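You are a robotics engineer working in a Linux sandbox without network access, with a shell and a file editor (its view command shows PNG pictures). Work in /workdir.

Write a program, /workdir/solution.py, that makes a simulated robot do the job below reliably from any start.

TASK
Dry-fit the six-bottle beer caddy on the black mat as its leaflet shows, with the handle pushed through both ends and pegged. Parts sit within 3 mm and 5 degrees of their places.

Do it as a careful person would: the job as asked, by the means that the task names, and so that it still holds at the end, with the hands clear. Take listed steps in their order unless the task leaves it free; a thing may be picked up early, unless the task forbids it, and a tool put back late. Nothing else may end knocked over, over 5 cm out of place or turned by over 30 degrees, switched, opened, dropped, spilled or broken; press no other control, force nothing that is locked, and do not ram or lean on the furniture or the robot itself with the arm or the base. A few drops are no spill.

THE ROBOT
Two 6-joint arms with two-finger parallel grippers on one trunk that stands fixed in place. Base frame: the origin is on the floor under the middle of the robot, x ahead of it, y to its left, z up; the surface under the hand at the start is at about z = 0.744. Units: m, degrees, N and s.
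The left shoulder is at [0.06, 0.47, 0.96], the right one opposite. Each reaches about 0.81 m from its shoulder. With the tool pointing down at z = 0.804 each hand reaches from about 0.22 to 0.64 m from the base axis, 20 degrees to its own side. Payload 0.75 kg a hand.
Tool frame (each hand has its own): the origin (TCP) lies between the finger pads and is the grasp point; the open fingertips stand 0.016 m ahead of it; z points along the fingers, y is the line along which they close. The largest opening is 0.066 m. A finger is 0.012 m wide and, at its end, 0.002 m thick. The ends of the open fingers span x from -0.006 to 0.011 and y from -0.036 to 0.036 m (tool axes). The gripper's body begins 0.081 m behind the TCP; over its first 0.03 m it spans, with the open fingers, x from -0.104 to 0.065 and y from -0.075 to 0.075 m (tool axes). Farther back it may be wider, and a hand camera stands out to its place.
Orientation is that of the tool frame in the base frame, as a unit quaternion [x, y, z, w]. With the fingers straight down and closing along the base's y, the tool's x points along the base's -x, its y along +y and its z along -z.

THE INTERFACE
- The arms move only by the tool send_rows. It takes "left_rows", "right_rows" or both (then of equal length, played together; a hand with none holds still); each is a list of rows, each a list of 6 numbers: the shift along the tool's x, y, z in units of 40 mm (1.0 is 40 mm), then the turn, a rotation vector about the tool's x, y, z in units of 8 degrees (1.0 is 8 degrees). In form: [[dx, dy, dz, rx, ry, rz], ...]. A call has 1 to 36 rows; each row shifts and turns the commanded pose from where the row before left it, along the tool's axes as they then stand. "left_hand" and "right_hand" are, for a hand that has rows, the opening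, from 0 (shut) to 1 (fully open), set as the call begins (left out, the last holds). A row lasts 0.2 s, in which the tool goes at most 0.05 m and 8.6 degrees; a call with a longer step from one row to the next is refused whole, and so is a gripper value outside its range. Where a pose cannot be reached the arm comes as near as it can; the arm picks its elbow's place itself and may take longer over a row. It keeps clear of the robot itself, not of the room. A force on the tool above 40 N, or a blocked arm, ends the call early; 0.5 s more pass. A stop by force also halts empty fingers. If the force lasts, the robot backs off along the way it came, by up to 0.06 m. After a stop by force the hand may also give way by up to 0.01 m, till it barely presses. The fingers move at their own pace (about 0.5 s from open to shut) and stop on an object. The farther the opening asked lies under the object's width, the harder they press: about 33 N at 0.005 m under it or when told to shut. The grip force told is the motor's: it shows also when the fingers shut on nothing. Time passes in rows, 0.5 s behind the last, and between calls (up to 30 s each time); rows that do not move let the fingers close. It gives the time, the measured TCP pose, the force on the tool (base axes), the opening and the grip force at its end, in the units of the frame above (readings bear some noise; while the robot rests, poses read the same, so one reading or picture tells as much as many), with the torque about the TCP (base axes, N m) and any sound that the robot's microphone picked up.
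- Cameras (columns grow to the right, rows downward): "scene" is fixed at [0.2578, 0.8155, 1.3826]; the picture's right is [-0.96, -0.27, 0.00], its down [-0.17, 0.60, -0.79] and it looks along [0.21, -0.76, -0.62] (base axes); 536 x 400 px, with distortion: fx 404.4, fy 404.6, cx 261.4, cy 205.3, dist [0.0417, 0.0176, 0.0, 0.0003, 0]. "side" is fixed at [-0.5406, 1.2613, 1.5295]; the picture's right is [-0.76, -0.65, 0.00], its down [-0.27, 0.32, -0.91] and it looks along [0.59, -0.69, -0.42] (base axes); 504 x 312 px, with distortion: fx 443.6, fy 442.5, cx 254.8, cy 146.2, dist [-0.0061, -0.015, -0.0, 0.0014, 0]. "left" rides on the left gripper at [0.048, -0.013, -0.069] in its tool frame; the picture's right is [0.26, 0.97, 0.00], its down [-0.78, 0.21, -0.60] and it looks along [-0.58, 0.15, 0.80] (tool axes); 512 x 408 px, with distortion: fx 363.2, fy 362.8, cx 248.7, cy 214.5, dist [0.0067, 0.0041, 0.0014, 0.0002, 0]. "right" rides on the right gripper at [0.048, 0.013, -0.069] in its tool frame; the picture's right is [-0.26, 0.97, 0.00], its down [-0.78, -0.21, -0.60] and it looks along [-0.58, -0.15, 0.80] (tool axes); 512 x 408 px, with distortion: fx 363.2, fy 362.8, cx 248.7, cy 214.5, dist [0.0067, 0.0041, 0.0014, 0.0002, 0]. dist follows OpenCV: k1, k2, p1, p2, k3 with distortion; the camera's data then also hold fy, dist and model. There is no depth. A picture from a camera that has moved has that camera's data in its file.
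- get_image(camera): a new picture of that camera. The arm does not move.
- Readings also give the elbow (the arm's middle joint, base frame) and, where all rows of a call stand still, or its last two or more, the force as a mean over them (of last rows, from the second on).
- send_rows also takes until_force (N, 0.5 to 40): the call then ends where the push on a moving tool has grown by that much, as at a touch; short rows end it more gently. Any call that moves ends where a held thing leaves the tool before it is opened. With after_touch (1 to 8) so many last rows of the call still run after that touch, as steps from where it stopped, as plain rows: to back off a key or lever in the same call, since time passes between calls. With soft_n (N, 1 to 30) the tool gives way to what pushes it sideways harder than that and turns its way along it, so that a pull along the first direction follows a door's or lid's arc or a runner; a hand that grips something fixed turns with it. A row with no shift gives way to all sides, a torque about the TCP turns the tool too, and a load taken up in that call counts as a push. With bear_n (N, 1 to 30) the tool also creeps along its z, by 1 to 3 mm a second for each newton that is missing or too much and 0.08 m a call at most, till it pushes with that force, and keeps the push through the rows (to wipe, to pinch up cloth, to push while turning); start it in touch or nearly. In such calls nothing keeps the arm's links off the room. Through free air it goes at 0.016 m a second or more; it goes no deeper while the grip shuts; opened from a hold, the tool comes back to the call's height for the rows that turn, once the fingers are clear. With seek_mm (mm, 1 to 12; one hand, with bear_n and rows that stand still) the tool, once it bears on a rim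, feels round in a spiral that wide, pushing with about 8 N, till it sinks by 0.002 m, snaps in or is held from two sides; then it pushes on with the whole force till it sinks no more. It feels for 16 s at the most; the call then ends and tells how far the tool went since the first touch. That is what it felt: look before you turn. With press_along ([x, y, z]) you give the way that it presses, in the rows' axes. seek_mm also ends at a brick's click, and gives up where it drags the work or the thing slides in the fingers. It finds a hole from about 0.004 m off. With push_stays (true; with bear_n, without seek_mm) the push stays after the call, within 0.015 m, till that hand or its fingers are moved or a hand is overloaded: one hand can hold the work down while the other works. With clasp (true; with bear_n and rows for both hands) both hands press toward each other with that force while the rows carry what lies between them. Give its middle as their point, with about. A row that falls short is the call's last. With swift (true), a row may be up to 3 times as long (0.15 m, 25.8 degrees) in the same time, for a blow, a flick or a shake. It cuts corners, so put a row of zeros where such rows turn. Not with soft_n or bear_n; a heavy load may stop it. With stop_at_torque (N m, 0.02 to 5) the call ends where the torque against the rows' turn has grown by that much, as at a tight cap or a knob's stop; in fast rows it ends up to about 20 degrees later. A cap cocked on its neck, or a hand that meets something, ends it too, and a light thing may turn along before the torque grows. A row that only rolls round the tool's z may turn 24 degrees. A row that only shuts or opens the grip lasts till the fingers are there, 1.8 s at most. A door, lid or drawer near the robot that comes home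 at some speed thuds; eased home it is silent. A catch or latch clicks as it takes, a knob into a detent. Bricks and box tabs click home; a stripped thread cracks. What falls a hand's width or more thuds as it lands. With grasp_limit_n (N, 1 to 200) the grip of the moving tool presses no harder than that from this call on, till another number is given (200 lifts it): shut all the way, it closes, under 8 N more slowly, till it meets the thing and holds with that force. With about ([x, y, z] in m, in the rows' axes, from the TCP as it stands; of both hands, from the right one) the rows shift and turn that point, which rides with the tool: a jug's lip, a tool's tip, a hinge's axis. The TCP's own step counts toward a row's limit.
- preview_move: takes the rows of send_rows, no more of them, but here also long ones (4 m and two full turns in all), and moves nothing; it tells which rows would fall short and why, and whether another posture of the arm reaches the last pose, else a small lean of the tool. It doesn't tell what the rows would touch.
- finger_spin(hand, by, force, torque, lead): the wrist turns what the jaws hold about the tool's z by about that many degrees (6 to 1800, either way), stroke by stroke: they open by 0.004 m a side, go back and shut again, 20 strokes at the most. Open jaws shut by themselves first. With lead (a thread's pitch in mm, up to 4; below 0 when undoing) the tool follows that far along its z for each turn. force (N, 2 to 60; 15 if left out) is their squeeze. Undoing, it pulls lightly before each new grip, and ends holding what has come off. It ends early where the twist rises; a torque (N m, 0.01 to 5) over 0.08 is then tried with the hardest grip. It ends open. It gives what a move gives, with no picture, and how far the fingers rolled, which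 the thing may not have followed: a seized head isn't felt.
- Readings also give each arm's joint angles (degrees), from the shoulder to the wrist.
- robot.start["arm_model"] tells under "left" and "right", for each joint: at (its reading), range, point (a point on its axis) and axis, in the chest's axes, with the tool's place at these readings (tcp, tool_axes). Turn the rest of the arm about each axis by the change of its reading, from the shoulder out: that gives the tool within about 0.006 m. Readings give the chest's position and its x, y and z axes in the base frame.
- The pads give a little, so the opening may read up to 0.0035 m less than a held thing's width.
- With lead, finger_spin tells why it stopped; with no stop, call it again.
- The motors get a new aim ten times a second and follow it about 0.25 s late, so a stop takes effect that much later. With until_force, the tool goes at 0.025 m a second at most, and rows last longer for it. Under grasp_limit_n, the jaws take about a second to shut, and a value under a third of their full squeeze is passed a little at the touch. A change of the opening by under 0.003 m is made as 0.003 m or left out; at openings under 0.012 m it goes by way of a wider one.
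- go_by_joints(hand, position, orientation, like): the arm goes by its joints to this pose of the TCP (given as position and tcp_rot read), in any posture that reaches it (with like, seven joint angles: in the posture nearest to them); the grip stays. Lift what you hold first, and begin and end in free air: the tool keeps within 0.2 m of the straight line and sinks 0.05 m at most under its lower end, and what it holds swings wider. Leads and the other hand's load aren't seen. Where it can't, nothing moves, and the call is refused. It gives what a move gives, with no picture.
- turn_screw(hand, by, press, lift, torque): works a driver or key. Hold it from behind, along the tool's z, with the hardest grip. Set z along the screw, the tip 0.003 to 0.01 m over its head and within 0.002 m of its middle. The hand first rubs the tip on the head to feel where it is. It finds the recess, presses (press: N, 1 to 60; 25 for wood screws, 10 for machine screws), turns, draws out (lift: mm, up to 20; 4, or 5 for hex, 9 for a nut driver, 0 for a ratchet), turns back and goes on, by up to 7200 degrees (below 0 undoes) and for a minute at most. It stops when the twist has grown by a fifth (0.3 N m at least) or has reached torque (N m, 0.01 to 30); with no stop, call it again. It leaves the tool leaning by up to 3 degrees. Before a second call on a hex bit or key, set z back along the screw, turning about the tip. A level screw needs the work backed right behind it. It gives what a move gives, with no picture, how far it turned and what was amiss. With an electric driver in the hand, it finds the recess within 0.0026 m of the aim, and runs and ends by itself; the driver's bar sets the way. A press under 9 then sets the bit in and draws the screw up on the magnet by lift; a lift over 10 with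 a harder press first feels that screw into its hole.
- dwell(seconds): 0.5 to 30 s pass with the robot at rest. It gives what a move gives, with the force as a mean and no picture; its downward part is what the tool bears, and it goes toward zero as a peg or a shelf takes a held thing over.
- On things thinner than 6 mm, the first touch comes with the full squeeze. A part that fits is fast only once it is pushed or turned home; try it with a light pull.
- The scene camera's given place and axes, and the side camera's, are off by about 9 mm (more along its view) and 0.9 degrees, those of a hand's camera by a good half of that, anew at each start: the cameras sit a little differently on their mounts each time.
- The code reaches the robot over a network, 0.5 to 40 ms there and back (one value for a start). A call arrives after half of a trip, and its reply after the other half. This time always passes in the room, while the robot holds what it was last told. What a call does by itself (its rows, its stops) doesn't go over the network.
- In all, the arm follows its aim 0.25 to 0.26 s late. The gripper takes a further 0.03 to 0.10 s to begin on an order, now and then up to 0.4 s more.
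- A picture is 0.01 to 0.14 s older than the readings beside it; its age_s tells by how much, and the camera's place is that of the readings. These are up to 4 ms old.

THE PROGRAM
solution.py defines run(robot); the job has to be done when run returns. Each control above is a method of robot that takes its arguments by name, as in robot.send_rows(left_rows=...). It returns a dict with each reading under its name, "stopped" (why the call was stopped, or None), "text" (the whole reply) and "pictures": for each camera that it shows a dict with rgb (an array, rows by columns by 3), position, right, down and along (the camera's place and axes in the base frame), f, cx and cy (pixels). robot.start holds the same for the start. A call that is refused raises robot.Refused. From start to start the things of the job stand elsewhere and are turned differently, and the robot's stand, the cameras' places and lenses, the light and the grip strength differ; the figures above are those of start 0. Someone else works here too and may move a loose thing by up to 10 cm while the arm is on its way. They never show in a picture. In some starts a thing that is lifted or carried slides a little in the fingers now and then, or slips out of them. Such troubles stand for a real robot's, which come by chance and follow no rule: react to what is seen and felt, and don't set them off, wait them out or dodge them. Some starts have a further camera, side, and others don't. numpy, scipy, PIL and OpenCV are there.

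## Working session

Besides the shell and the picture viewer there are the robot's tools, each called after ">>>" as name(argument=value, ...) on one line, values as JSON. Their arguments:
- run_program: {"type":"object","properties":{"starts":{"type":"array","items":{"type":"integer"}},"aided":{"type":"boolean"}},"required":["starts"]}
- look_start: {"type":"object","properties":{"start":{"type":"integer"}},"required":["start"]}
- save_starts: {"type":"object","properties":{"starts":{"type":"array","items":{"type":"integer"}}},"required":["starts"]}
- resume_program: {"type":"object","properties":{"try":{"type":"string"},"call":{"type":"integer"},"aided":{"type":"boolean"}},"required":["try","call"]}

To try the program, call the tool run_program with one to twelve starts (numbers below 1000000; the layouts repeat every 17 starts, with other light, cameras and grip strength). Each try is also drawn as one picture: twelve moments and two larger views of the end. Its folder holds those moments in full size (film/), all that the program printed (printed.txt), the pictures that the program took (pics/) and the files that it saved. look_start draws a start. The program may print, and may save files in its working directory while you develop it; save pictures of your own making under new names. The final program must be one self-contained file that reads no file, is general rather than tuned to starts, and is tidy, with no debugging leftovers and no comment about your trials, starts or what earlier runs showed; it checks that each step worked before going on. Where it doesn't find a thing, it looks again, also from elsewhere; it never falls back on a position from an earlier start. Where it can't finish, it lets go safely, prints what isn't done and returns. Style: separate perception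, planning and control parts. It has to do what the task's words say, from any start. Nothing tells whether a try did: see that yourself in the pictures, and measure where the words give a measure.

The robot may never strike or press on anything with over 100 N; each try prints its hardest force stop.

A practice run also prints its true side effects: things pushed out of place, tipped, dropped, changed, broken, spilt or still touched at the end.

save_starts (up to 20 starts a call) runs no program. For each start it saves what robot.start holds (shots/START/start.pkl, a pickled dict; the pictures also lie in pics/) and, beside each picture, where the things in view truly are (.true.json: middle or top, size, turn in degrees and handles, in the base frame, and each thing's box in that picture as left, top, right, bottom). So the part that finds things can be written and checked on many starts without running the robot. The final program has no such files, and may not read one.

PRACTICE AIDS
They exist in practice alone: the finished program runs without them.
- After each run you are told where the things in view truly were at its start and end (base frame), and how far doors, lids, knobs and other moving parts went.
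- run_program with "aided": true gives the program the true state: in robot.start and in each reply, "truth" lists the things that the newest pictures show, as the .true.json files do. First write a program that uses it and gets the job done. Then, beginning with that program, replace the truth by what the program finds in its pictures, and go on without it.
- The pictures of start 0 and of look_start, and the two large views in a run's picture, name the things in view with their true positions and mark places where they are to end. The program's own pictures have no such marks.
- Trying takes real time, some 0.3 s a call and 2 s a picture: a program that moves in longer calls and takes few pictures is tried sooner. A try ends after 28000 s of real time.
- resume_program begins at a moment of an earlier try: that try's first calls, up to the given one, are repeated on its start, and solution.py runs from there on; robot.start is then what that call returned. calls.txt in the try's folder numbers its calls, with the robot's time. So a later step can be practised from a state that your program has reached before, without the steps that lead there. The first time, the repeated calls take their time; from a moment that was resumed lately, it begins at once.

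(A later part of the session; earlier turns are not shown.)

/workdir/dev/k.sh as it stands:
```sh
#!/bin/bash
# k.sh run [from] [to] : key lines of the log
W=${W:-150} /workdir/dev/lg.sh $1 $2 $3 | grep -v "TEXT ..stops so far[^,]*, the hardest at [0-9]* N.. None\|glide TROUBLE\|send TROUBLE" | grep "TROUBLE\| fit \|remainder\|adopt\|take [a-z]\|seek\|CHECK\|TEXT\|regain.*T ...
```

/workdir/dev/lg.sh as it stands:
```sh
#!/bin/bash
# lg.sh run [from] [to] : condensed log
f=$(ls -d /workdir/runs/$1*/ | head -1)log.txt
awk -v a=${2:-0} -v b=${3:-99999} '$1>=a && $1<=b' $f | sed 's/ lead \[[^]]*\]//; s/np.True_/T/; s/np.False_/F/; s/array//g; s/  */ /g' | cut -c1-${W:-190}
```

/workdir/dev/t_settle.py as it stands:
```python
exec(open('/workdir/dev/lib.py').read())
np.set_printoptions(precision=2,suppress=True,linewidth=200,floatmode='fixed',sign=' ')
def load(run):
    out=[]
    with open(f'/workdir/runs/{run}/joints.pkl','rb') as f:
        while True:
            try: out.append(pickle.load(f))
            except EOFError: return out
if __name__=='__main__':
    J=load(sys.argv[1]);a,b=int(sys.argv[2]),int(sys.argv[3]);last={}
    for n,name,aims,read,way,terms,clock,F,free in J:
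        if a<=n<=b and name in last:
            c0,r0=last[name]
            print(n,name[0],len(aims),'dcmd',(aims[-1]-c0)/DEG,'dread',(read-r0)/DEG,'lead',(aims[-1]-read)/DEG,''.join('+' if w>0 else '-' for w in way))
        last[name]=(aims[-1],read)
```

View /workdir/v/a.jpg

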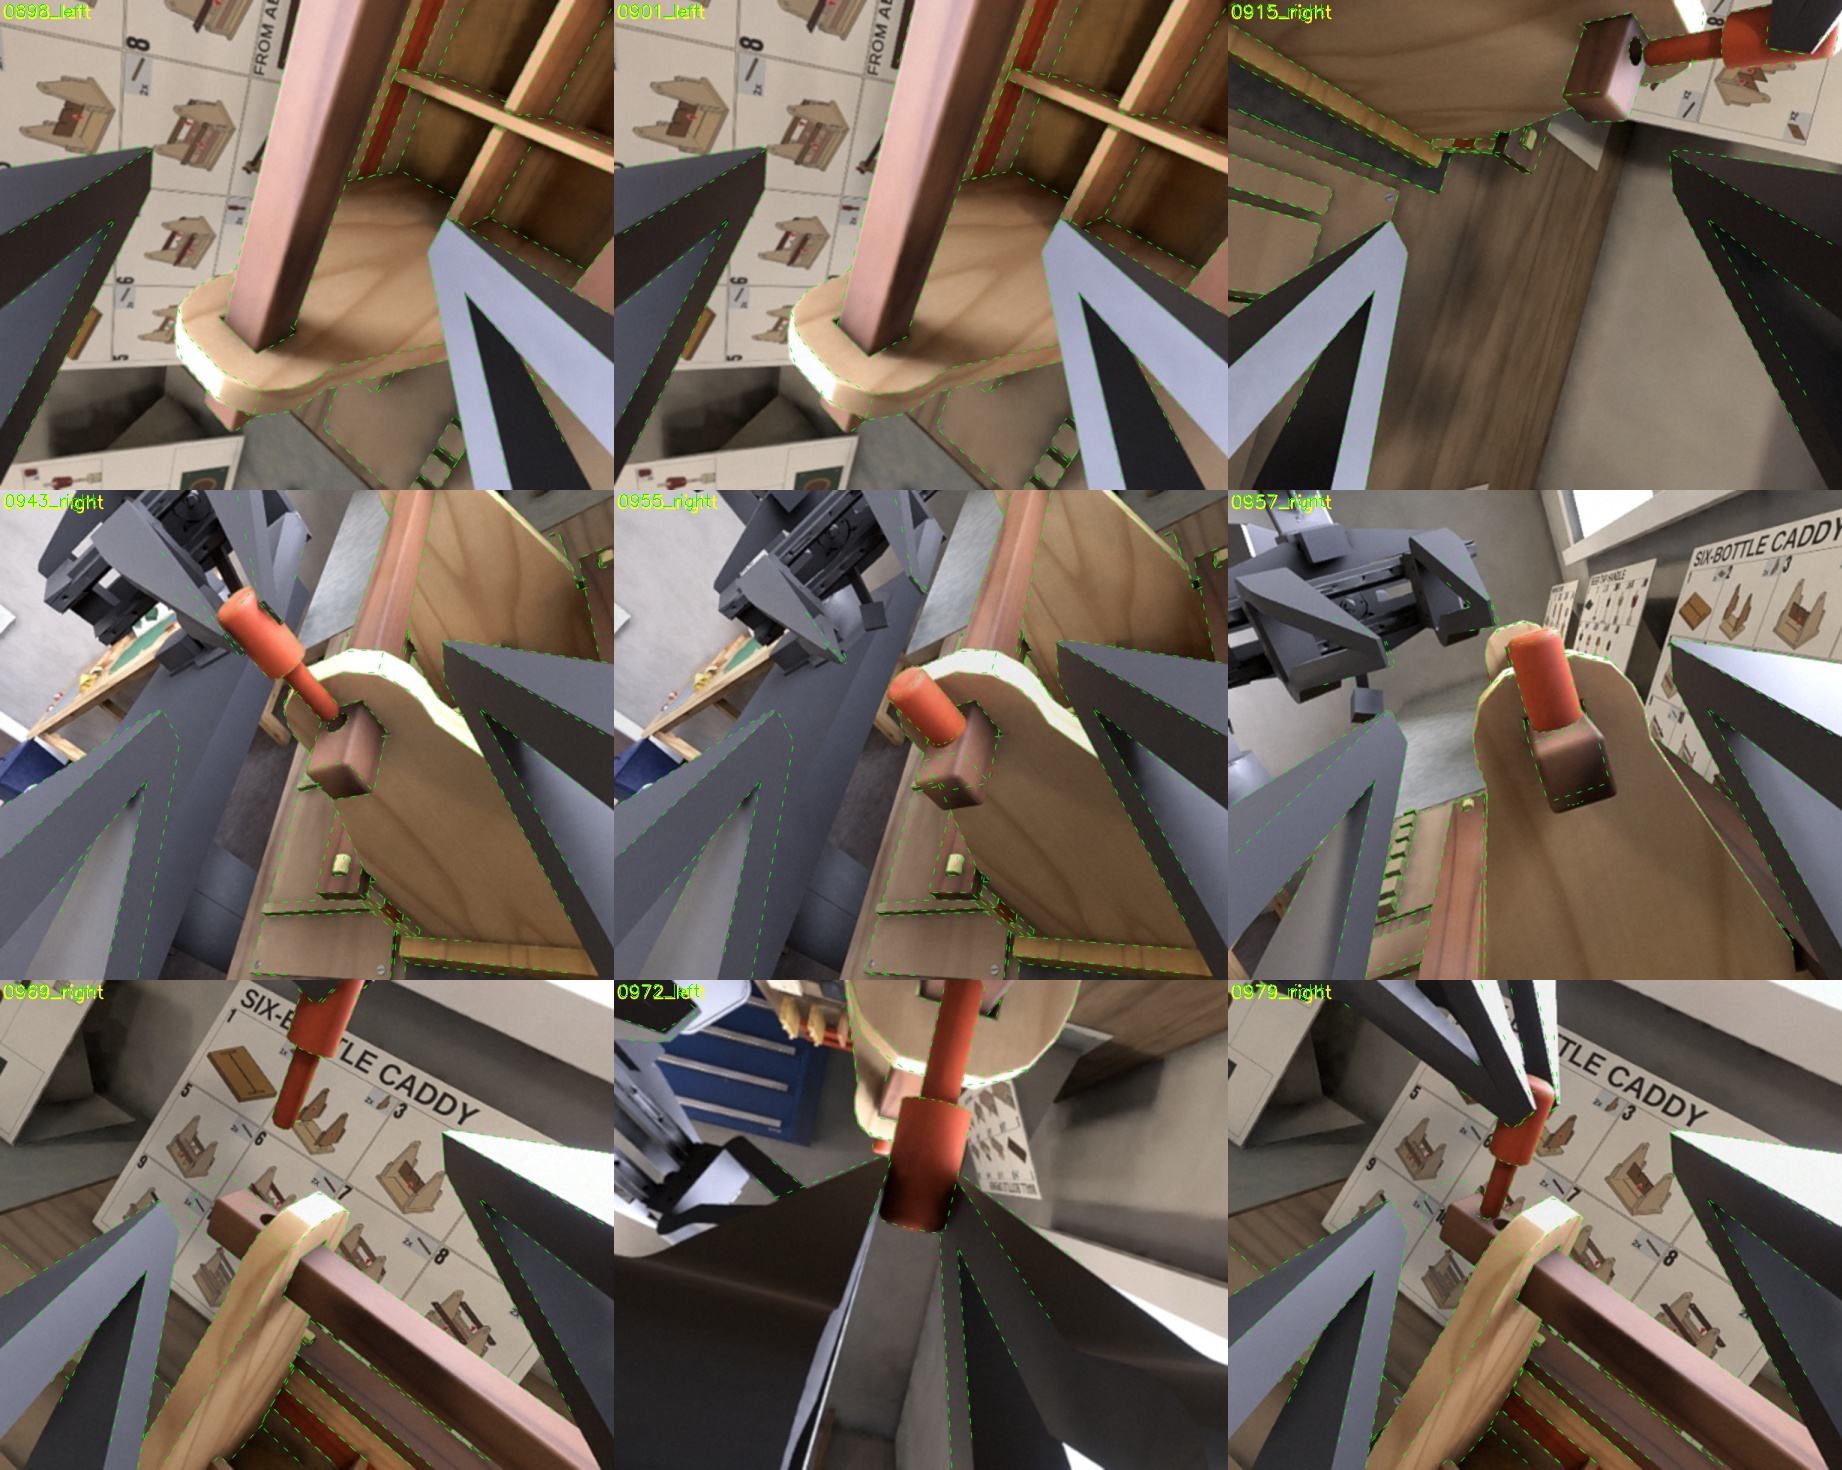

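```bash
cd /workdir && cat src/i_grip.py
```

```text
# ---------------------------------------------------------------- planning: grips and hand-overs

class Pinch:
    """Grips across one pair of a part's faces, as tool poses in the part's axes. Its twins give further ones."""

    def __init__(self, kind, axis, width, centres, cost=0.0):
        self.width, self.cost = width * MM, cost
        flips, angles = grid([0, np.pi], np.arange(0, 360, 7.5) * DEG)
        turns = np.roll(np.eye(3), axis - 1, 0) @ rz(flips) @ ry(angles)
        poses = frame(turns, np.array(centres)[:, None] * MM - turns @ PAD).reshape(-1, 4, 4)
        gripper = Linkage("left").hand(self.width + 2 * MM)
        palm = Linkage("left").palm.grown(8 * MM)
        self.poses = poses[Boxes.join([gripper, palm]).at(poses).clearance(kind.shape.boxes, MM) > 0]


def flat(xs, zs):
    return [(x, 0, z) for x in xs for z in zs]


def slat_pinches(kind):
    return [Pinch(kind, 1, 12, flat((0, 18, 55, 75, 97), (0,)) + flat((0, 18, 55, 75), (7,))),
            Pinch(kind, 1, 5.8, [(114, 0, 2), (125, 0, 9)], 0.3), Pinch(kind, 2, 26, flat((0, 50, 95), (0,)), 1)]


PINCHES = {
    FLOOR: [Pinch(FLOOR, 0, 13.6, [(125.2, 0, -3)])],
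    PANEL: [Pinch(PANEL, 1, 12, flat((0, 16, 32), (100, 130, 160)) + flat((0, 14), (190,)) + flat((55,), (60, 90))),
            Pinch(PANEL, 0, 55, flat((0,), (214,)), 2)],
    LONG: [Pinch(LONG, 1, 6, flat((0, 12, 23, 49, 62, 78, 95), (66, 50)))],
    SHORT: [Pinch(SHORT, 1, 6, flat((0, 20, 40, 57), (61, 48)))],
    PALE: slat_pinches(PALE), RED: slat_pinches(RED),
    RAIL: [Pinch(RAIL, 1, 32, flat((0, 40, 80, 105, 126.5), (0,))),
           Pinch(RAIL, 2, 11, [(x, y, 0) for x in (0, 50, 90, 125) for y in (0, 8)], 0.3)],
    HANDLE: [Pinch(HANDLE, 1, 18, flat((0, 50, 100, 138), (0,))), Pinch(HANDLE, 2, 18, flat((0, 50, 100, 140), (0,)))],
    PEG: [Pinch(PEG, 1, 15, flat((0,), (7, 13, 19))), Pinch(PEG, 1, 8, flat((0,), (-13,)), 1.5)]}
SPARE = 8 * MM  # how much wider than the part the fingers open, at the least


class Hold:
    """One hand's grip on a part."""

    def __init__(self, hand, grip, width, cost=0.0, fitting=None):
        self.hand, self.grip, self.width, self.cost, self.fitting = hand, grip, width, cost, fitting
        self.pose = None  # of the part when the hand takes it over from the other
        self.twin = None  # the turn of the part's axes that the fitting takes
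        self.way = None  # the part's poses from where it is free to where the hand takes it


def width_across(kind, grip):
    """How wide the part is between the fingers of a grip."""
    pinches = PINCHES[kind]
    tips = (kind.twins @ grip @ frame(place=PAD))[:, None]
    apart = [np.min(norm((tips - pinch.poses @ frame(place=PAD))[..., :3, :] * [0, 0.05, 0, 1]).sum(-1)) for pinch in pinches]
    return pinches[int(np.argmin(apart))].width


def shortfall(value, enough):
    return np.where(value < 0, np.inf, np.clip(1 - value / enough, 0, 1) ** 2)


def strain(kind, poses, grips):
    """The cost of the twist that a part's weight puts on the fingers."""
    tools = poses @ grips
    lever = poses[..., :3, :3] @ kind.centre + poses[..., :3, 3] - tools[..., :3, 3] - tools[..., :3, :3] @ PAD
    torque = np.einsum("...ji,...j->...i", tools[..., :3, :3], np.cross(lever, -kind.weight * EZ))
    return np.sum((torque / [0.04, 0.08, 0.08]) ** 2, -1)


class Planner:
    """Chooses how a part gets from where it is into its place."""

    BACK = np.array([12, 30, 55, 85]) * MM
    WAYS = np.array([ry(angle * DEG) @ -EZ for angle in (0, 30, -30, 60, -60)])

    HAND_OVER = 3.0
    GRACE = 1.0 * MM  # by how much the boxes may overlap for a grip that is already taken

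    def __init__(self, world, part, fittings):
        self.world, self.part, self.kind, self.fittings = world, part, part.kind, fittings
        self.rng = np.random.default_rng()
        self.expected = 0.0

    def space(self, hand, width, others=()):
        return Space(self.world, hand, width + SPARE, ignored=[self.part], others=list(others))

    @staticmethod
    def rate(space, tools, grace=0.0):
        """The cost of rows of tool poses that follow each other."""
        q, clear = space.reach(tools, 12 * MM)
        return 4 * shortfall(clear + grace, 12 * MM) + 3 * shortfall(space.linkage.leeway(q).min(-1), 12 * DEG)

    def exits(self, space, tools, grips, grace=0.0):
        """For each tool pose the best straight way of the open fingers off the part, and its cost."""
        steps = frame(place=self.WAYS[:, None] * self.BACK[:, None])
        lines = tools[:, None, None] @ steps
        costs = self.rate(space, np.concatenate([np.broadcast_to(tools[:, None, None], lines[:, :, :1].shape), lines], 2), grace)
        free = space.gripper.at(grips[:, None] @ steps[:, -1]).clearance(self.kind.shape.boxes, 25 * MM)
        costs = 0.5 * costs + 2 * shortfall(free, 25 * MM) + 0.3 * (1 + self.WAYS[:, 2])
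        best = np.argmin(costs, 1)
        return lines[np.arange(len(best)), best], costs[np.arange(len(best)), best]

    def options(self, hand, poses, end=0):
        """The cost of each twin of each grip, for a part that goes through the poses to where it rests."""
        out = []
        for pinch in PINCHES[self.kind]:
            space, grips = self.space(hand, pinch.width), self.kind.twins[:, None] @ pinch.poses
            costs = pinch.cost + strain(self.kind, poses[-1], grips) + 0.5 * (end * grips[..., 0, 3] > 0.01)
            costs[space.linkage.leeway(space.linkage.joints(poses[-1] @ grips)) < 0] = np.inf
            good = np.isfinite(costs)
            costs[good] += np.where(space.reach((poses[-1] @ grips[good])[:, None], MM)[1] > 0, 0, np.inf)
            good = np.isfinite(costs)
            costs[good] += self.rate(space, poses @ grips[good][:, None])
            good = np.isfinite(costs) & (costs <= costs.min(0) + 0.3)
            costs[good] += self.exits(space, poses[-1] @ grips[good], grips[good])[1]
            out.append(np.where(good, costs, np.inf))
        return np.hstack(out)

    def lift(self):
        """The part's poses from where it is free of its neighbours down to where it rests."""
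        poses = moved(self.part.pose, np.arange(0.025, 0.3, 0.015)[:, None] * EZ)
        others = Boxes.join([body.boxes for body in self.world.present() if body is not self.part])
        free = self.kind.shape.boxes.at(poses).clearance(others, 15 * MM) >= 15 * MM
        return np.array([*poses[np.argmax(free)::-2], self.part.pose])

    def holds(self, hand, costs, fitting=None):
        """The grips that have a finite cost, each with its best twin, by their number."""
        pinches = [(pinch, pose) for pinch in PINCHES[self.kind] for pose in pinch.poses]
        twins = np.argmin(costs, 0)
        return {k: Hold(hand, self.kind.twins[twin] @ pinches[k][1], pinches[k][0].width, costs[twin, k], fitting)
                for k, twin in enumerate(twins) if np.isfinite(costs[twin, k])}

    def best_holds(self, hand, ways):
        """For each grip, the hold in the best of some ways, each of which is the part's poses and a fitting or None."""
        found = {}
        for poses, fitting in ways:
            costs = self.options(hand, poses, fitting.end) + fitting.cost if fitting else self.options(hand, poses)
            for k, hold in self.holds(hand, costs, fitting).items():
                if k not in found or hold.cost < found[k].cost:
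                    found[k], hold.way = hold, poses
        return found

    def first_holds(self, hand):
        """The holds that can take the part up, or back out of a fitting in which it has stuck."""
        begun = [(fitting.way_to(self.part.pose @ twin), inv(twin)) for fitting in self.fittings for twin in self.kind.twins[:4]]
        ways = [poses @ back for (poses, distance), back in begun if distance < 1]
        return self.best_holds(hand, [(poses, None) for poses in ways or [self.lift()]])

    def last_holds(self, hand):
        return self.best_holds(hand, [(fitting.outline(), fitting) for fitting in self.fittings])

    def present_cost(self, fittings, twins, grace):
        """The least cost of fitting the part as it is held, and the fitting and the twin of the part that have it."""
        hand, grips = self.part.parent, twins @ inv(self.part.value)
        space, best = self.space(hand, width_across(self.kind, grips[0])), (np.inf, None, None)
        for fitting in fittings:
            poses = fitting.outline()
            costs = (fitting.cost + 0.5 * (fitting.end * grips[:, 0, 3] > 0.01) + strain(self.kind, poses[-1], grips)
                     + self.rate(space, poses @ grips[:, None], grace) + self.exits(space, poses[-1] @ grips, grips, grace)[1])
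            best = min(best, (costs.min(), fitting, twins[np.argmin(costs)]), key=lambda each: each[0])
        return best

    def present_hold(self):
        grip = inv(self.part.value)
        hold = Hold(self.part.parent, grip, width_across(self.kind, grip))
        hold.cost, hold.fitting, hold.twin = self.present_cost(self.fittings, self.kind.twins, self.GRACE)
        return hold

    def few(self, holds, count):
        """Some good holds, of differing sorts."""
        return sorted(holds, key=lambda hold: hold.cost + self.rng.exponential(1.5))[:count]

    def pairs(self, givers, takers):
        """Pairs of holds that leave each other room, with their cost, the cheapest first."""
        found = []
        for taker in takers:
            grips = self.kind.twins[self.rng.permutation(len(self.kind.twins))[:6]] @ taker.grip
            fingers = taker.hand.linkage.hand(taker.width + 2 * SPARE).at(grips)
            for giver in givers:
                room = fingers.clearance(giver.hand.linkage.hand(giver.width + SPARE).at(giver.grip), 30 * MM)
                costs = giver.cost + taker.cost + 3 * shortfall(room - 3 * MM, 27 * MM)
                found += [(cost, giver, Hold(taker.hand, grip, taker.width, taker.cost, taker.fitting))
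                          for cost, grip in zip(costs, grips) if np.isfinite(cost)]
        return sorted(found, key=lambda pair: pair[0])

    def meeting(self, giver, taker):
        """The cost and the part's pose for handing it from one hold to the other."""
        count = 1500
        turns = np.vstack([rz(self.rng.uniform(-np.pi, np.pi, count)) @ rx(self.rng.normal(0, 0.1, count)),
                           Rotation.random(count, self.rng).as_matrix()])
        middle = (giver.grip[:3, 3] + taker.grip[:3, 3]) / 2
        places = self.rng.uniform([0.3, -0.1, 0.93], [0.48, 0.1, 1.15], (len(turns), 3))
        poses = frame(turns, places - turns @ middle)
        ready = taker.grip @ shift(z=-self.BACK[-1])
        qs = [hold.hand.linkage.joints(poses @ grip) for hold, grip in ((giver, giver.grip), (taker, taker.grip), (taker, ready))]
        costs = (2 * shortfall(np.min([giver.hand.linkage.leeway(q) for q in qs], 0) - 4 * DEG, 25 * DEG)
                 + 0.5 * (strain(self.kind, poses, giver.grip) + strain(self.kind, poses, taker.grip))
                 + 0.05 * np.sum((qs[0] - giver.hand.q) ** 2, 1) + 0.05 * np.sum(qs[1][:, 3:] ** 2, 1))
        for k in np.argsort(costs)[:8]:
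            if np.isfinite(costs[k]):
                arms = [Space.arm_of(hold.hand, q[k], hold.width + SPARE, 0) for hold, q in zip((giver, taker), qs)]
                loaded = Space(self.world, giver.hand, load=(self.part, inv(giver.grip)), others=[taker.hand.linkage.links(qs[1][k])])
                taking = self.space(taker.hand, taker.width, [giver.hand.linkage.links(qs[0][k])])
                if min(loaded.clearance(qs[0][k], 0.04), taking.clearance(qs[1][k], 0.04)) >= 0.04:
                    ways = [self.exits(self.space(hold.hand, hold.width, [arm]), (poses[k] @ hold.grip)[None], hold.grip[None])[1][0]
                            for hold, arm in zip((giver, taker), arms[::-1])]
                    if np.isfinite(sum(ways)):
                        return costs[k] + sum(ways) / 2, poses[k]
        return np.inf, None

    def hand_over(self, pairs, tries=12):
        """The cheapest of the first pairs that can meet: its cost and its two holds."""
        best = (np.inf, [])
        for number, (cost, giver, taker) in enumerate(pairs[:8 * tries]):
            if cost + self.HAND_OVER > best[0] or (number >= tries and best[1]):
                break
            more, taker.pose = self.meeting(giver, taker)
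            best = min(best, (cost + more + self.HAND_OVER, [giver, taker]), key=lambda plan: plan[0])
        return best

    def plan(self):
        """The holds through which the part passes; the last one fits it. If it is held, the first is the present one."""
        hands = self.world.hands.values()
        if isinstance(self.part.parent, Hand):
            present = self.present_hold()
            plans = [(present.cost, [present])]
            if present.cost < self.expected + 3:
                return [present]
            firsts = {hand: {-1: Hold(hand, present.grip, present.width)} if hand is present.hand else {} for hand in hands}
        else:
            firsts, plans = {hand: self.first_holds(hand) for hand in hands}, []
        lasts = {hand: self.last_holds(hand) for hand in hands}
        for hand in hands:
            plans += [(first.cost + lasts[hand][k].cost, [first]) for k, first in firsts[hand].items() if k in lasts[hand]]
        for hand in hands:
            other = self.world.other(hand)
            least = sum(min((hold.cost for hold in holds.values()), default=np.inf) for holds in (firsts[hand], lasts[other]))
            if least + self.HAND_OVER < min((cost for cost, _ in plans), default=np.inf):
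                plans.append(self.hand_over(self.pairs(self.few(firsts[hand].values(), 10), self.few(lasts[other].values(), 14))))
        if not any(np.isfinite(cost) for cost, _ in plans):
            plans = [self.by_way_of(self.world.other(hand), firsts[hand], lasts[hand]) for hand in hands]
        cost, holds = min(plans, key=lambda plan: plan[0])
        if not np.isfinite(cost):
            raise NoWay(f"no way was found to bring the {self.kind.name} into its place")
        self.expected = min((hold.cost for each in lasts.values() for hold in each.values()), default=cost)
        return holds

    def resting_place(self):
        """A pose in which the hand can set the part down, rather flat, clear of everything else."""
        hand, shape, count = self.part.parent, self.kind.shape, 4000
        sides = np.array([rx(k * 90 * DEG) for k in range(4)] + [ry(90 * DEG), ry(-90 * DEG)])
        heights = -np.min(sides[:, 2] @ shape.edges[:, 0].T, 1)
        tall = np.abs(sides[:, 2]) @ (shape.high - shape.low)
        side = self.rng.integers(len(sides), size=count)
        places = np.c_[self.rng.uniform([-0.27, -0.4], [0.1, 0.5], (count, 2)), heights[side] + self.rng.choice([1, 5, 13, 23], count) * MM]
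        poses = self.world.bench.pose @ frame(rz(self.rng.integers(8, size=count) * 45 * DEG) @ sides[side], places)
        space = Space(self.world, hand, hand.opening + SPARE, (self.part, self.part.value))
        lines = np.array([moved(poses, up * EZ) for up in (0.06, 0.03, 0)]).swapaxes(0, 1) @ inv(self.part.value)
        good = np.flatnonzero(space.reach(lines, MM)[1] > 0)
        if not len(good):
            raise NoWay(f"there is no room to put the {self.kind.name} down")
        costs = places[:, 2] - heights[side] + tall[side] + 0.02 * norm(poses[:, :3, 3] - self.part.pose[:3, 3])
        return poses[good[np.argmin(costs[good])]]

    def by_way_of(self, helper, firsts, lasts):
        """A plan in which one hand changes its grip while the helper holds the part."""
        costs = np.hstack([pinch.cost + strain(self.kind, np.eye(4), pinch.poses) for pinch in PINCHES[self.kind]])
        middles = self.few(self.holds(helper, costs[None]).values(), 60)
        onward = [(middle, self.hand_over(self.pairs([middle], self.few(lasts.values(), 4)), 1)[0]) for middle in middles[:30] if lasts]
        takers = [Hold(helper, middle.grip, middle.width, cost) for middle, cost in onward if np.isfinite(cost)]
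        return self.hand_over(self.pairs(self.few(firsts.values(), 6), takers))
```

```bash
cd /workdir && dev/k.sh 024_start52 | grep -v "regain\|CHECK\|END" | cut -c1-118 | sed 's/ off / /' | awk '{ if ($2=="rem") printf "%s:%s/%s ", $1,$3,$5; else printf "\n%s\n", $0 }' | grep -v '^$' | grep -v "fit ->" | head -120
```

```text
9 seek pale_slat0
14 seek -> (False, '[648. 293. 753.] x[ 0. 1. -0.] z[ 0.02 -0. -1. ]')
14 seek peg0
14 seek -> (False, '[552. 273. 770.] x[-0.12 -0.99 -0. ] z[-0.02 -0. 1. ]')
14 seek peg1
14 seek -> (False, '[577. 364. 770.] x[ 0.99 -0.1 0.02] z[-0.02 -0. 1. ]')
14 take floor0 right c[125. 0. -3.] tilt 38 head -1 q[ 43. 49. 79. -50. 33. 81.] cost 164.7
31 take floor0 left c[-125. 0. -3.] tilt 37 head -3 q[ 43. 50. 77. -48. 32. 77.] cost 160.8
46 take floor0 right c[125. 0. -3.] tilt 38 head -4 q[ 44. 49. 79. -51. 36. 86.] cost 163.3
62 take floor0 left c[-125. 0. -3.] tilt 37 head -3 q[ 42. 51. 76. -47. 32. 75.] cost 160.7
78 take end_panel0 right c[ 0. 0. 130.] tilt 68 head -0 q[ 28. 16. 135. -140. 43. -20.] cost 0.0
87 fit end_panel0 f0.0 right c[ 0. 0. 131.] tilt 68 head -3 q[ 51. 39. 90. -94. 49. -57.] cost 0.0
99:6.7/2.4 109:1.1/0.9 111:1.9/1.2 
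114 adopt -> ('end_panel0', T, ([ 0.2, -0.3, -0.6, 0.2, -0.2, -0.1]))
114 take end_panel1 right c[ 0. 0. 190.] tilt 22 head -0 q[ 11. 7. 103. -6. 48. 14.] cost 0.0
126 take end_panel1 left c[ 0. 0. 160.] tilt 75 head -102 q[41. 30. 85. 88. 58. 67.] cost 0.0
136 fit end_panel1 f0.0 left c[ 1. 0. 161.] tilt 75 head -3 q[ 50. 38. 92. -109. 48. -49.] cost 0.0
151:-0.9/1.1 153:1.9/0.3 
156 adopt -> ('end_panel1', T, ([ 0.1, 0.3, -0.1, 0. , 0.1, 0.1]))
156 take long_divider0 right c[-12. 0. 66.] tilt 23 head -91 q[ 41. 20. 115. -19. 62. 143.] cost 0.0
164 fit long_divider0 f1.9 right c[-12. 0. 65.] tilt 29 head 48 q[ 45. 57. 48. 2. 46. -47.] cost 2.0
177:2.6/1.5 
184 adopt -> ('long_divider0', T, ([-0.6, 0.2, 0.1, 0.6, 0.2, 0.1]))
184 take short_divider0 right c[-40. 0. 61.] tilt 38 head -0 q[ 43. 27. 113. -68. 27. -78.] cost 0.0
191 fit short_divider0 f0.0 right c[-40. 0. 60.] tilt 38 head -3 q[ 54. 51. 63. -41. 52. -101.] cost 0.0
199:0.2/0.3 205:-0.8/0.6 207:1.9/1.2 
210 adopt -> ('short_divider0', T, ([ 0.3, -0.4, -0.1, -0.3, -0.1, -0. ]))
210 take short_divider1 right c[-57. 0. 61.] tilt 53 head -0 q[ 42. 24. 131. -118. 37. 152.] cost 0.0
217 fit short_divider1 f0.0 right c[-56. 0. 61.] tilt 53 head -3 q[ 62. 65. 42. -56. 60. 89.] cost 2.4
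226:-1.5/1.4 243:-5.3/0.8 245:2.0/1.0 
248 adopt -> ('short_divider1', T, ([ 0.5, 0.7, -0.1, 0.2, 0.1, -0.2]))
248 take pale_slat0 left c[125. -0. -9.] tilt 15 head -85 q[-0. 64. 40. 15. 75. 86.] cost 3.2
258 take pale_slat0 right c[-125. 0. -9.] tilt 33 head 42 q[ 63. 7. 84. -13. 58. -5.] cost 9.8
266 fit pale_slat0 f4.5 right c[-125. 0. -10.] tilt 66 head 87 q[ 14. 60. 50. 72. 66. -103.] cost 8.8
276:6.0/2.3 285:9.1/6.1 295:9.0/7.1 303:13.1/4.8 
305 fit TROUBLE the pale slat does not go in
306 fit pale_slat0 f4.5 right c[122. -0. 10.] tilt 63 head 86 q[ 15. 60. 49. 68. 65. -99.] cost 10.2
315:1.4/2.1 
318 adopt -> ('pale_slat0', T, ([-0.1, 0.1, -0.2, 0.1, 0. , 0.2]))
318 take pale_slat1 left c[0. 0. 7.] tilt 23 head 179 q[ 20. 39. 90. 8. 72. -164.] cost 2.4
326 fit pale_slat1 f1.5 left c[-0. 0. 6.] tilt 23 head -93 q[ 43. 58. 43. 19. 65. -56.] cost 2.1
336:2.2/3.9 338:2.7/1.6 
341 adopt -> ('pale_slat1', T, ([ 0. , 0.6, -0.1, 0.8, 0.2, -0. ]))
341 take red_slat0 left c[0. 0. 0.] tilt 0 head -86 q[38. 38. 91. 0. 51. 38.] cost 0.5
349 take red_slat0 right c[125. 0. 9.] tilt 39 head 90 q[ 46. 12. 70. 28. 70. -53.] cost 8.1
359 fit red_slat0 f2.7 right c[125. -0. 8.] tilt 66 head 87 q[ 15. 60. 50. 72. 66. -103.] cost 7.4
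371:5.5/2.6 380:8.7/7.2 392:0.7/2.4 
395 adopt -> ('red_slat0', T, ([ 0.1, 0.2, 0. , 0.1, -0. , -0.1]))
395 take red_slat1 left c[0. 0. 7.] tilt 22 head 180 q[ 29. 45. 79. 11. 77. -155.] cost 0.0
402 fit red_slat1 f0.0 left c[0. 0. 6.] tilt 23 head -93 q[ 43. 57. 44. 19. 65. -57.] cost 0.5
412:0.5/3.9 414:0.9/2.1 
417 adopt -> ('red_slat1', T, ([ 0.1, 0.7, -0. , 0.4, 0. , -0.2]))
417 take pale_slat2 left c[0. 0. 7.] tilt 8 head 178 q[ 17. 30. 105. 2. 52. 15.] cost 0.5
425 TEXT ['stopped in row 4 (left hand): the held thing left the tool; the commanded pose is now the measured one'] st
427 seek pale_slat2
434 seek -> (False, '[421. 353. 763.] x[ 1. -0. 0.] z[ 0. -0.04 -1. ]')
434 take pale_slat2 left c[0. 0. 0.] tilt 8 head -165 q[ 16. 31. 106. 5. 50. 12.] cost 0.5
442 take pale_slat2 right c[-125. 0. 9.] tilt 49 head 64 q[58. -1. 77. 6. 54. -6.] cost 6.5
444 approach TROUBLE the pale slat is not where it was
444 take TROUBLE the pale slat is not where it was
446 take pale_slat2 right c[-125. 0. -9.] tilt 27 head 76 q[59. 16. 70. 8. 68. 1.] cost 6.4
449 take pale_slat2 right c[-125. 0. -9.] tilt 34 head 61 q[63. 18. 83. -1. 45. -3.] cost 6.4
458 fit pale_slat2 f1.0 right c[-124. 0. -9.] tilt 66 head 87 q[ 15. 60. 50. 72. 66. -103.] cost 5.8
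469:-1.0/1.6 
472 adopt -> ('pale_slat2', T, ([-0. , 0.6, 0.2, 0.5, -0. , 0.1]))
472 take pale_slat3 left c[18. 0. 7.] tilt 15 head 179 q[10. 35. 96. 3. 63. 8.] cost 0.0
480 fit pale_slat3 f1.0 left c[18. 0. 7.] tilt 16 head -93 q[ 43. 55. 39. 13. 76. 127.] cost 1.9
495 settle TROUBLE the left hand does not get to where it is sent
495 line_up TROUBLE the left hand does not get to where it is sent
496 fit TROUBLE the left hand does not get to where it is sent
497 fit pale_slat3 f1.0 left c[-16. 0. 8.] tilt 15 head -94 q[ 43. 56. 36. 11. 79. 128.] cost 3.0
512:7.6/6.1 528:18.9/3.9 
530 line_up TROUBLE the pale slat has shifted too far in the fingers
531 fit TROUBLE the pale slat has shifted too far in the fingers
533 take pale_slat3 right c[55. 0. -7.] tilt 89 head 105 q[ 33. 20. 102. 99. 74. 12.] cost 0.2
543 fit pale_slat3 f0.0 right c[56. 0. -7.] tilt 37 head 87 q[ 44. 57. 44. 30. 54. -56.] cost 0.2
560:1.8/3.0 562:2.8/1.0 
565 adopt -> ('pale_slat3', T, ([-0.4, 0. , 0.2, 0.3, 0. , -0. ]))
565 take top_rail0 right c[-126. 0. -0.] tilt 53 head 90 q[ 26. 42. 108. 89. 46. -140.] cost 2.7
573 fit top_rail0 f0.0 right c[-126. 0. 0.] tilt 53 head 87 q[ 17. 63. 38. 54. 67. -87.] cost 7.5
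588 settle TROUBLE the right hand does not get to where it is sent
588 line_up TROUBLE the right hand does not get to where it is sent
589 fit TROUBLE the right hand does not get to where it is sent
590 fit top_rail0 f0.0 right c[128. -0. 0.] tilt 58 head 87 q[ 16. 63. 41. 60. 67. -93.] cost 5.6
609:8.1/3.7 619:4.0/1.1 626:2.1/1.2 
629 adopt -> ('top_rail0', T, ([ 0.2, 0.3, 0.2, -0.4, 0.1, -0.2]))
629 take top_rail1 right c[-0. 0. -0.] tilt 15 head 91 q[ 54. 46. 78. 13. 45. -44.] cost 1.0
638 fit top_rail1 f0.0 right c[ 1. -0. 0.] tilt 16 head 87 q[ 46. 57. 35. 10. 76. -43.] cost 1.3
649:4.7/1.6 659:7.2/3.6 675:-2.0/1.8 680:3.0/1.1 
683 adopt -> ('top_rail1', T, ([-0.3, 0.3, -0.2, -0.1, 0. , -0.2]))
683 take handle0 left c[138. 0. 0.] tilt 38 head -86 q[ 41. 25. 132. 103. 26. -142.] cost 0.8
690 fit handle0 f0.0 left c[138. -0. -0.] tilt 38 head -93 q[ 22. 44. 43. 36. 80. -73.] cost 0.8
708:2.9/2.5 710:4.5/8.0 712:5.2/8.5 714:3.8/5.9 716:3.3/5.5 718:3.0/4.8 740:7.0/0.8 751:0.2/2.4 753:4.4/3.0 755:1.4/2.8 757:-3.0/3.3 759:-3.2/3.4 761:-3.2/3.6 
764 adopt -> ('handle0', T, ([ 1.6, -0.3, 0.1, -0. , 0. , 0.1]))
764 take peg0 left c[ 0. -0. 19.] tilt 75 head 25 q[ 42. 50. 99. -102. 65. 149.] cost 3.1
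773 fit peg0 f1.0 left c[-0. 1. 19.] tilt 75 head -63 q[ 47. 55. 37. 51. 21. -53.] cost 3.3
788:-1.9/0.7 790:-3.1/4.1 792:-3.6/0.8 
795 adopt -> ('peg0', T, ([ 0.5, -0.4, 1.3, -0.8, 0.1, 0. ]))
795 take peg1 left c[-0. 0. 19.] tilt 52 head -52 q[ -3. 39. 103. 89. 40. -129.] cost 0.0
803 fit peg1 f0.6 left c[ 0. -0. 19.] tilt 52 head -93 q[ 20. 42. 48. 51. 77. -80.] cost 0.9
824:8.0/1.1 842:7.9/0.3 851:2.3/0.2 853:-3.0/1.0 855:1.4/1.0 857:0.8/1.1 
860 adopt -> ('peg1', T, ([-0.2, 1.4, -1. , -1.2, 0.1, 0. ]))
```

```bash
cd /workdir && W=200 dev/lg.sh 024_start52 481 497 | cut -c1-200; echo; W=200 dev/lg.sh 024_start52 574 590; python3 dev/t_settle.py 024_start52 486 496; python3 dev/t_settle.py 024_start52 578 589
```

```text
 481 589 travel -> 4 corners q[ 43. 54. 30. 12. 85. 129.] left err [-0.1 0.4 1.7] 0.2 F [-5. 4. 1.] w 10.8
 481 589 line_up 
 481 590 best -> right promise 1.36
 483 592 travel -> 3 corners q[ 18. 48. 88. 72. 88. -54.] right err [-0.9 -0.1 -0.3] 0.1 F [ 12. 5. -10.] w 65.8
 484 593 look -> right floor0 300/0.69 end_panel0 1084/0.61 end_panel1 547/0.47 short_divider1 151/0.63 red_slat1 473/0.60 pale_slat1 313/0.57 pale_slat3 735/0.58 top_rail0 641/0.76 top_rail1 949/0.59
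 485 594 glide -> left err [1.2 0.1 0.9] 0.4 F [ 1. -2. 4.] w 10.8
 486 595 look -> right floor0 293/0.71 end_panel0 1078/0.61 end_panel1 511/0.44 short_divider1 150/0.69 red_slat1 462/0.60 pale_slat1 314/0.58 pale_slat3 740/0.54 top_rail0 619/0.75 top_rail1 949/0.61
 486 595 settle [ 0.9 -1.6 -0.4 0.1 0.2 -0.1]
 490 597 settle -> [-1.4 -1.4 -2.1 -0.3 0.3 -0.2]
 491 598 look -> right floor0 282/0.67 end_panel0 1073/0.61 end_panel1 500/0.48 short_divider1 150/0.72 red_slat1 462/0.60 pale_slat1 314/0.57 pale_slat3 686/0.58 top_rail0 614/0.71 top_rail1 949/0.59
 491 598 settle [-0.9 -1.7 -2.6 -0.3 0.3 -0.2]
 495 600 settle TROUBLE the left hand does not get to where it is sent
 495 600 line_up TROUBLE the left hand does not get to where it is sent
 495 600 back_out 
 496 601 glide -> left err [-0.4 0.3 -4.1] 0.3 F [-12. 12. -4.] w 10.8
 496 601 fit TROUBLE the left hand does not get to where it is sent
 496 601 recover 
 497 602 look -> left floor0 105/0.32 long_divider0 311/0.72 short_divider0 72/0.09! short_divider1 166/0.01! red_slat1 259/0.59 pale_slat1 116/0.68 pale_slat3 835/0.58 top_rail0 497/0.59 top_rail1 62
 497 602 plan -> [('left', 3.0)]
 497 602 fit pale_slat3 fitting 1.0 left c[-16. 0. 8.] tilt 15 head -94 q[ 43. 56. 36. 11. 79. 128.] cost 3.0

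 574 697 travel -> 5 corners q[ 16. 60. 38. 56. 70. -85.] right err [-1.7 -0.3 -0.3] 0.4 F [-24. -7. 1.] w 30.9
 574 697 line_up 
 574 698 best -> left promise 3.21
 575 700 travel -> 3 corners q[ 46. 51. 41. -23. 20. -130.] left err [1.2 0.5 2. ] 0.4 F [-14. 16. 0.] w 65.8
 576 701 look -> left end_panel0 839/0.48 long_divider0 193/0.71 short_divider0 324/0.68 red_slat0 205/0.47 pale_slat0 190/0.43 pale_slat2 302/0.48 top_rail0 618/0.70 | inhand [-0.1 0. 0.1 -0.3 -0.5 -
 577 702 glide -> right err [-0.7 0.9 -1. ] 0.4 F [-6. -2. 4.] w 30.9
 578 703 look -> left end_panel0 856/0.49 long_divider0 194/0.71 short_divider0 294/0.68 red_slat0 226/0.44 pale_slat0 192/0.42 pale_slat2 243/0.37 top_rail0 573/0.57 | inhand [ 0. 0. -0.1 -0.2 -0.4 -
 579 705 look -> right end_panel0 708/0.49 end_panel1 69/0.36 short_divider1 104/0.72 pale_slat2 379/0.52 top_rail0 623/0.66 | inhand [ 0.6 0.3 -0.6 -0.3 -0.2 -0.4]
 579 705 settle [ 2. 1.2 -0.2 -0.4 -0. -0.1]
 583 707 settle -> [ 0.8 0.4 1. 0.1 -0. -0.1]
 584 708 look -> left end_panel0 860/0.44 long_divider0 194/0.65 short_divider0 290/0.63 red_slat0 227/0.40 pale_slat0 192/0.41 pale_slat2 258/0.36 top_rail0 572/0.59 | inhand [ 0.6 0.3 -0.5 -0.3 -0.2
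 584 708 settle [ 0.6 0.5 1.2 0.2 0. -0.1]
 588 710 settle TROUBLE the right hand does not get to where it is sent
 588 710 line_up TROUBLE the right hand does not get to where it is sent
 588 710 back_out 
 589 711 glide -> right err [-0.3 0.6 -3.4] 0.4 F [17. 5. -7.] w 30.9
 589 711 fit TROUBLE the right hand does not get to where it is sent
 589 711 recover 
 590 712 look -> right end_panel0 761/0.48 end_panel1 91/0.41 short_divider0 107/0.70 short_divider1 116/0.68 pale_slat2 279/0.72 top_rail0 401/0.62 | inhand [ 0.6 0.3 -1. -0.5 -5.2 -0.4]
 590 713 plan -> [('right', 5.6)]
 590 713 fit top_rail0 fitting 0.0 right c[128. -0. 0.] tilt 58 head 87 q[ 16. 63. 41. 60. 67. -93.] cost 5.6
487 l 2 dcmd [ 0.08 -0.00  0.21 -0.00  0.17  0.17] dread [ 0.18 -0.04  0.79  0.02 -0.15  0.15] lead [ 0.11  0.02 -1.62  0.09  0.80  0.23] ++++++
488 l 2 dcmd [ 0.00 -2.05 -0.00 -0.33 -0.72 -0.30] dread [-0.03  0.18 -1.40  0.00  0.33  0.12] lead [ 0.15 -2.21 -0.22 -0.24 -0.25 -0.19] +-+---
489 l 2 dcmd [ 0.00 -0.00 -0.64  0.04  0.82  0.07] dread [ 0.02  0.00 -0.57 -0.42  0.85  0.02] lead [ 0.12 -2.21 -0.28  0.23 -0.27 -0.14] +-+-+-
490 l 2 dcmd [ 0.05  0.00  0.09  0.32 -0.26  0.00] dread [ 0.03 -0.16  0.87  0.27 -1.11 -0.01] lead [ 0.15 -2.05 -1.06  0.27  0.57 -0.13] +-++--
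492 l 2 dcmd [ 0.03  0.00  0.56 -0.00 -0.07  0.02] dread [-0.02  0.01 -0.33 -0.05  0.66 -0.09] lead [ 0.20 -2.06 -0.18  0.32 -0.15 -0.02] +-+++-
493 l 2 dcmd [-0.02 -0.00  0.08  0.07 -0.21  0.00] dread [-0.02 -0.03  0.03  0.05 -0.01 -0.01] lead [ 0.19 -2.03 -0.13  0.34 -0.36 -0.01] +-++--
494 l 2 dcmd [-0.01  0.00  0.04  0.04 -0.02  0.00] dread [-0.00 -0.02  0.00  0.05 -0.01 -0.00] lead [ 0.18 -2.01 -0.08  0.33 -0.37 -0.01] +-++--
495 l 2 dcmd [-0.01 -0.00  0.02  0.02 -0.01  0.00] dread [ 0.02 -0.04 -0.00  0.01  0.03  0.01] lead [ 0.16 -1.97 -0.06  0.35 -0.40 -0.02] +-++--
496 l 4 dcmd [ 0.00  1.61 -4.01 -1.29  4.15  0.98] dread [ 0.03  0.12 -2.22 -1.07  3.18  0.71] lead [ 0.13 -0.48 -1.85  0.13  0.56  0.25] ++--++
580 r 2 dcmd [-0.03 -0.05  0.12 -0.00  0.30 -0.10] dread [-0.01  0.05  0.03 -0.01  0.00 -0.03] lead [-0.30  0.11 -1.86  0.44  0.84  0.39] -+-++-
581 r 2 dcmd [-0.01  0.00 -0.00 -0.08 -0.03 -0.06] dread [ 0.00  0.01  0.02 -0.01 -0.01  0.02] lead [-0.31  0.10 -1.89  0.37  0.81  0.31] -+-++-
582 r 2 dcmd [-0.00  0.00  0.00  0.02 -0.02 -0.02] dread [-0.02  0.22 -0.20 -0.12  0.11  0.01] lead [-0.29 -0.12 -1.68  0.51  0.69  0.28] -+-++-
583 r 2 dcmd [-0.02 -0.00 -0.34  0.02  0.18  0.41] dread [-0.15  0.36 -0.92  0.01  0.57  0.59] lead [-0.16 -0.48 -1.10  0.52  0.30  0.10] -+-+++
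585 r 2 dcmd [-0.04 -0.00 -0.42 -0.08  0.30  0.34] dread [-0.02  0.10 -0.20  0.04  0.13  0.01] lead [-0.18 -0.58 -1.32  0.40  0.47  0.43] -+-+++
586 r 2 dcmd [-0.02  0.00 -0.12  0.02  0.07  0.07] dread [ 0.02  0.14 -0.82 -0.02  0.36  0.45] lead [-0.22 -0.72 -0.62  0.44  0.18  0.05] -+-+++
587 r 2 dcmd [-0.02  0.98  0.00 -0.49  0.43  0.44] dread [-0.21  0.72  0.19 -0.43  0.18  0.42] lead [-0.03 -0.45 -0.81  0.38  0.43  0.07] -+--++
588 r 2 dcmd [ 0.00 -0.00 -1.05  0.56  0.25  0.24] dread [-0.00  0.06 -0.17  0.26  0.16  0.10] lead [-0.03 -0.52 -1.69  0.68  0.52  0.20] -+-+++
589 r 7 dcmd [ 0.40 -4.07 -0.23 -2.07  0.64  2.10] dread [ 0.34 -2.05 -1.12 -1.64  0.97  2.20] lead [ 0.03 -2.54 -0.80  0.24  0.19  0.10] +---++
```

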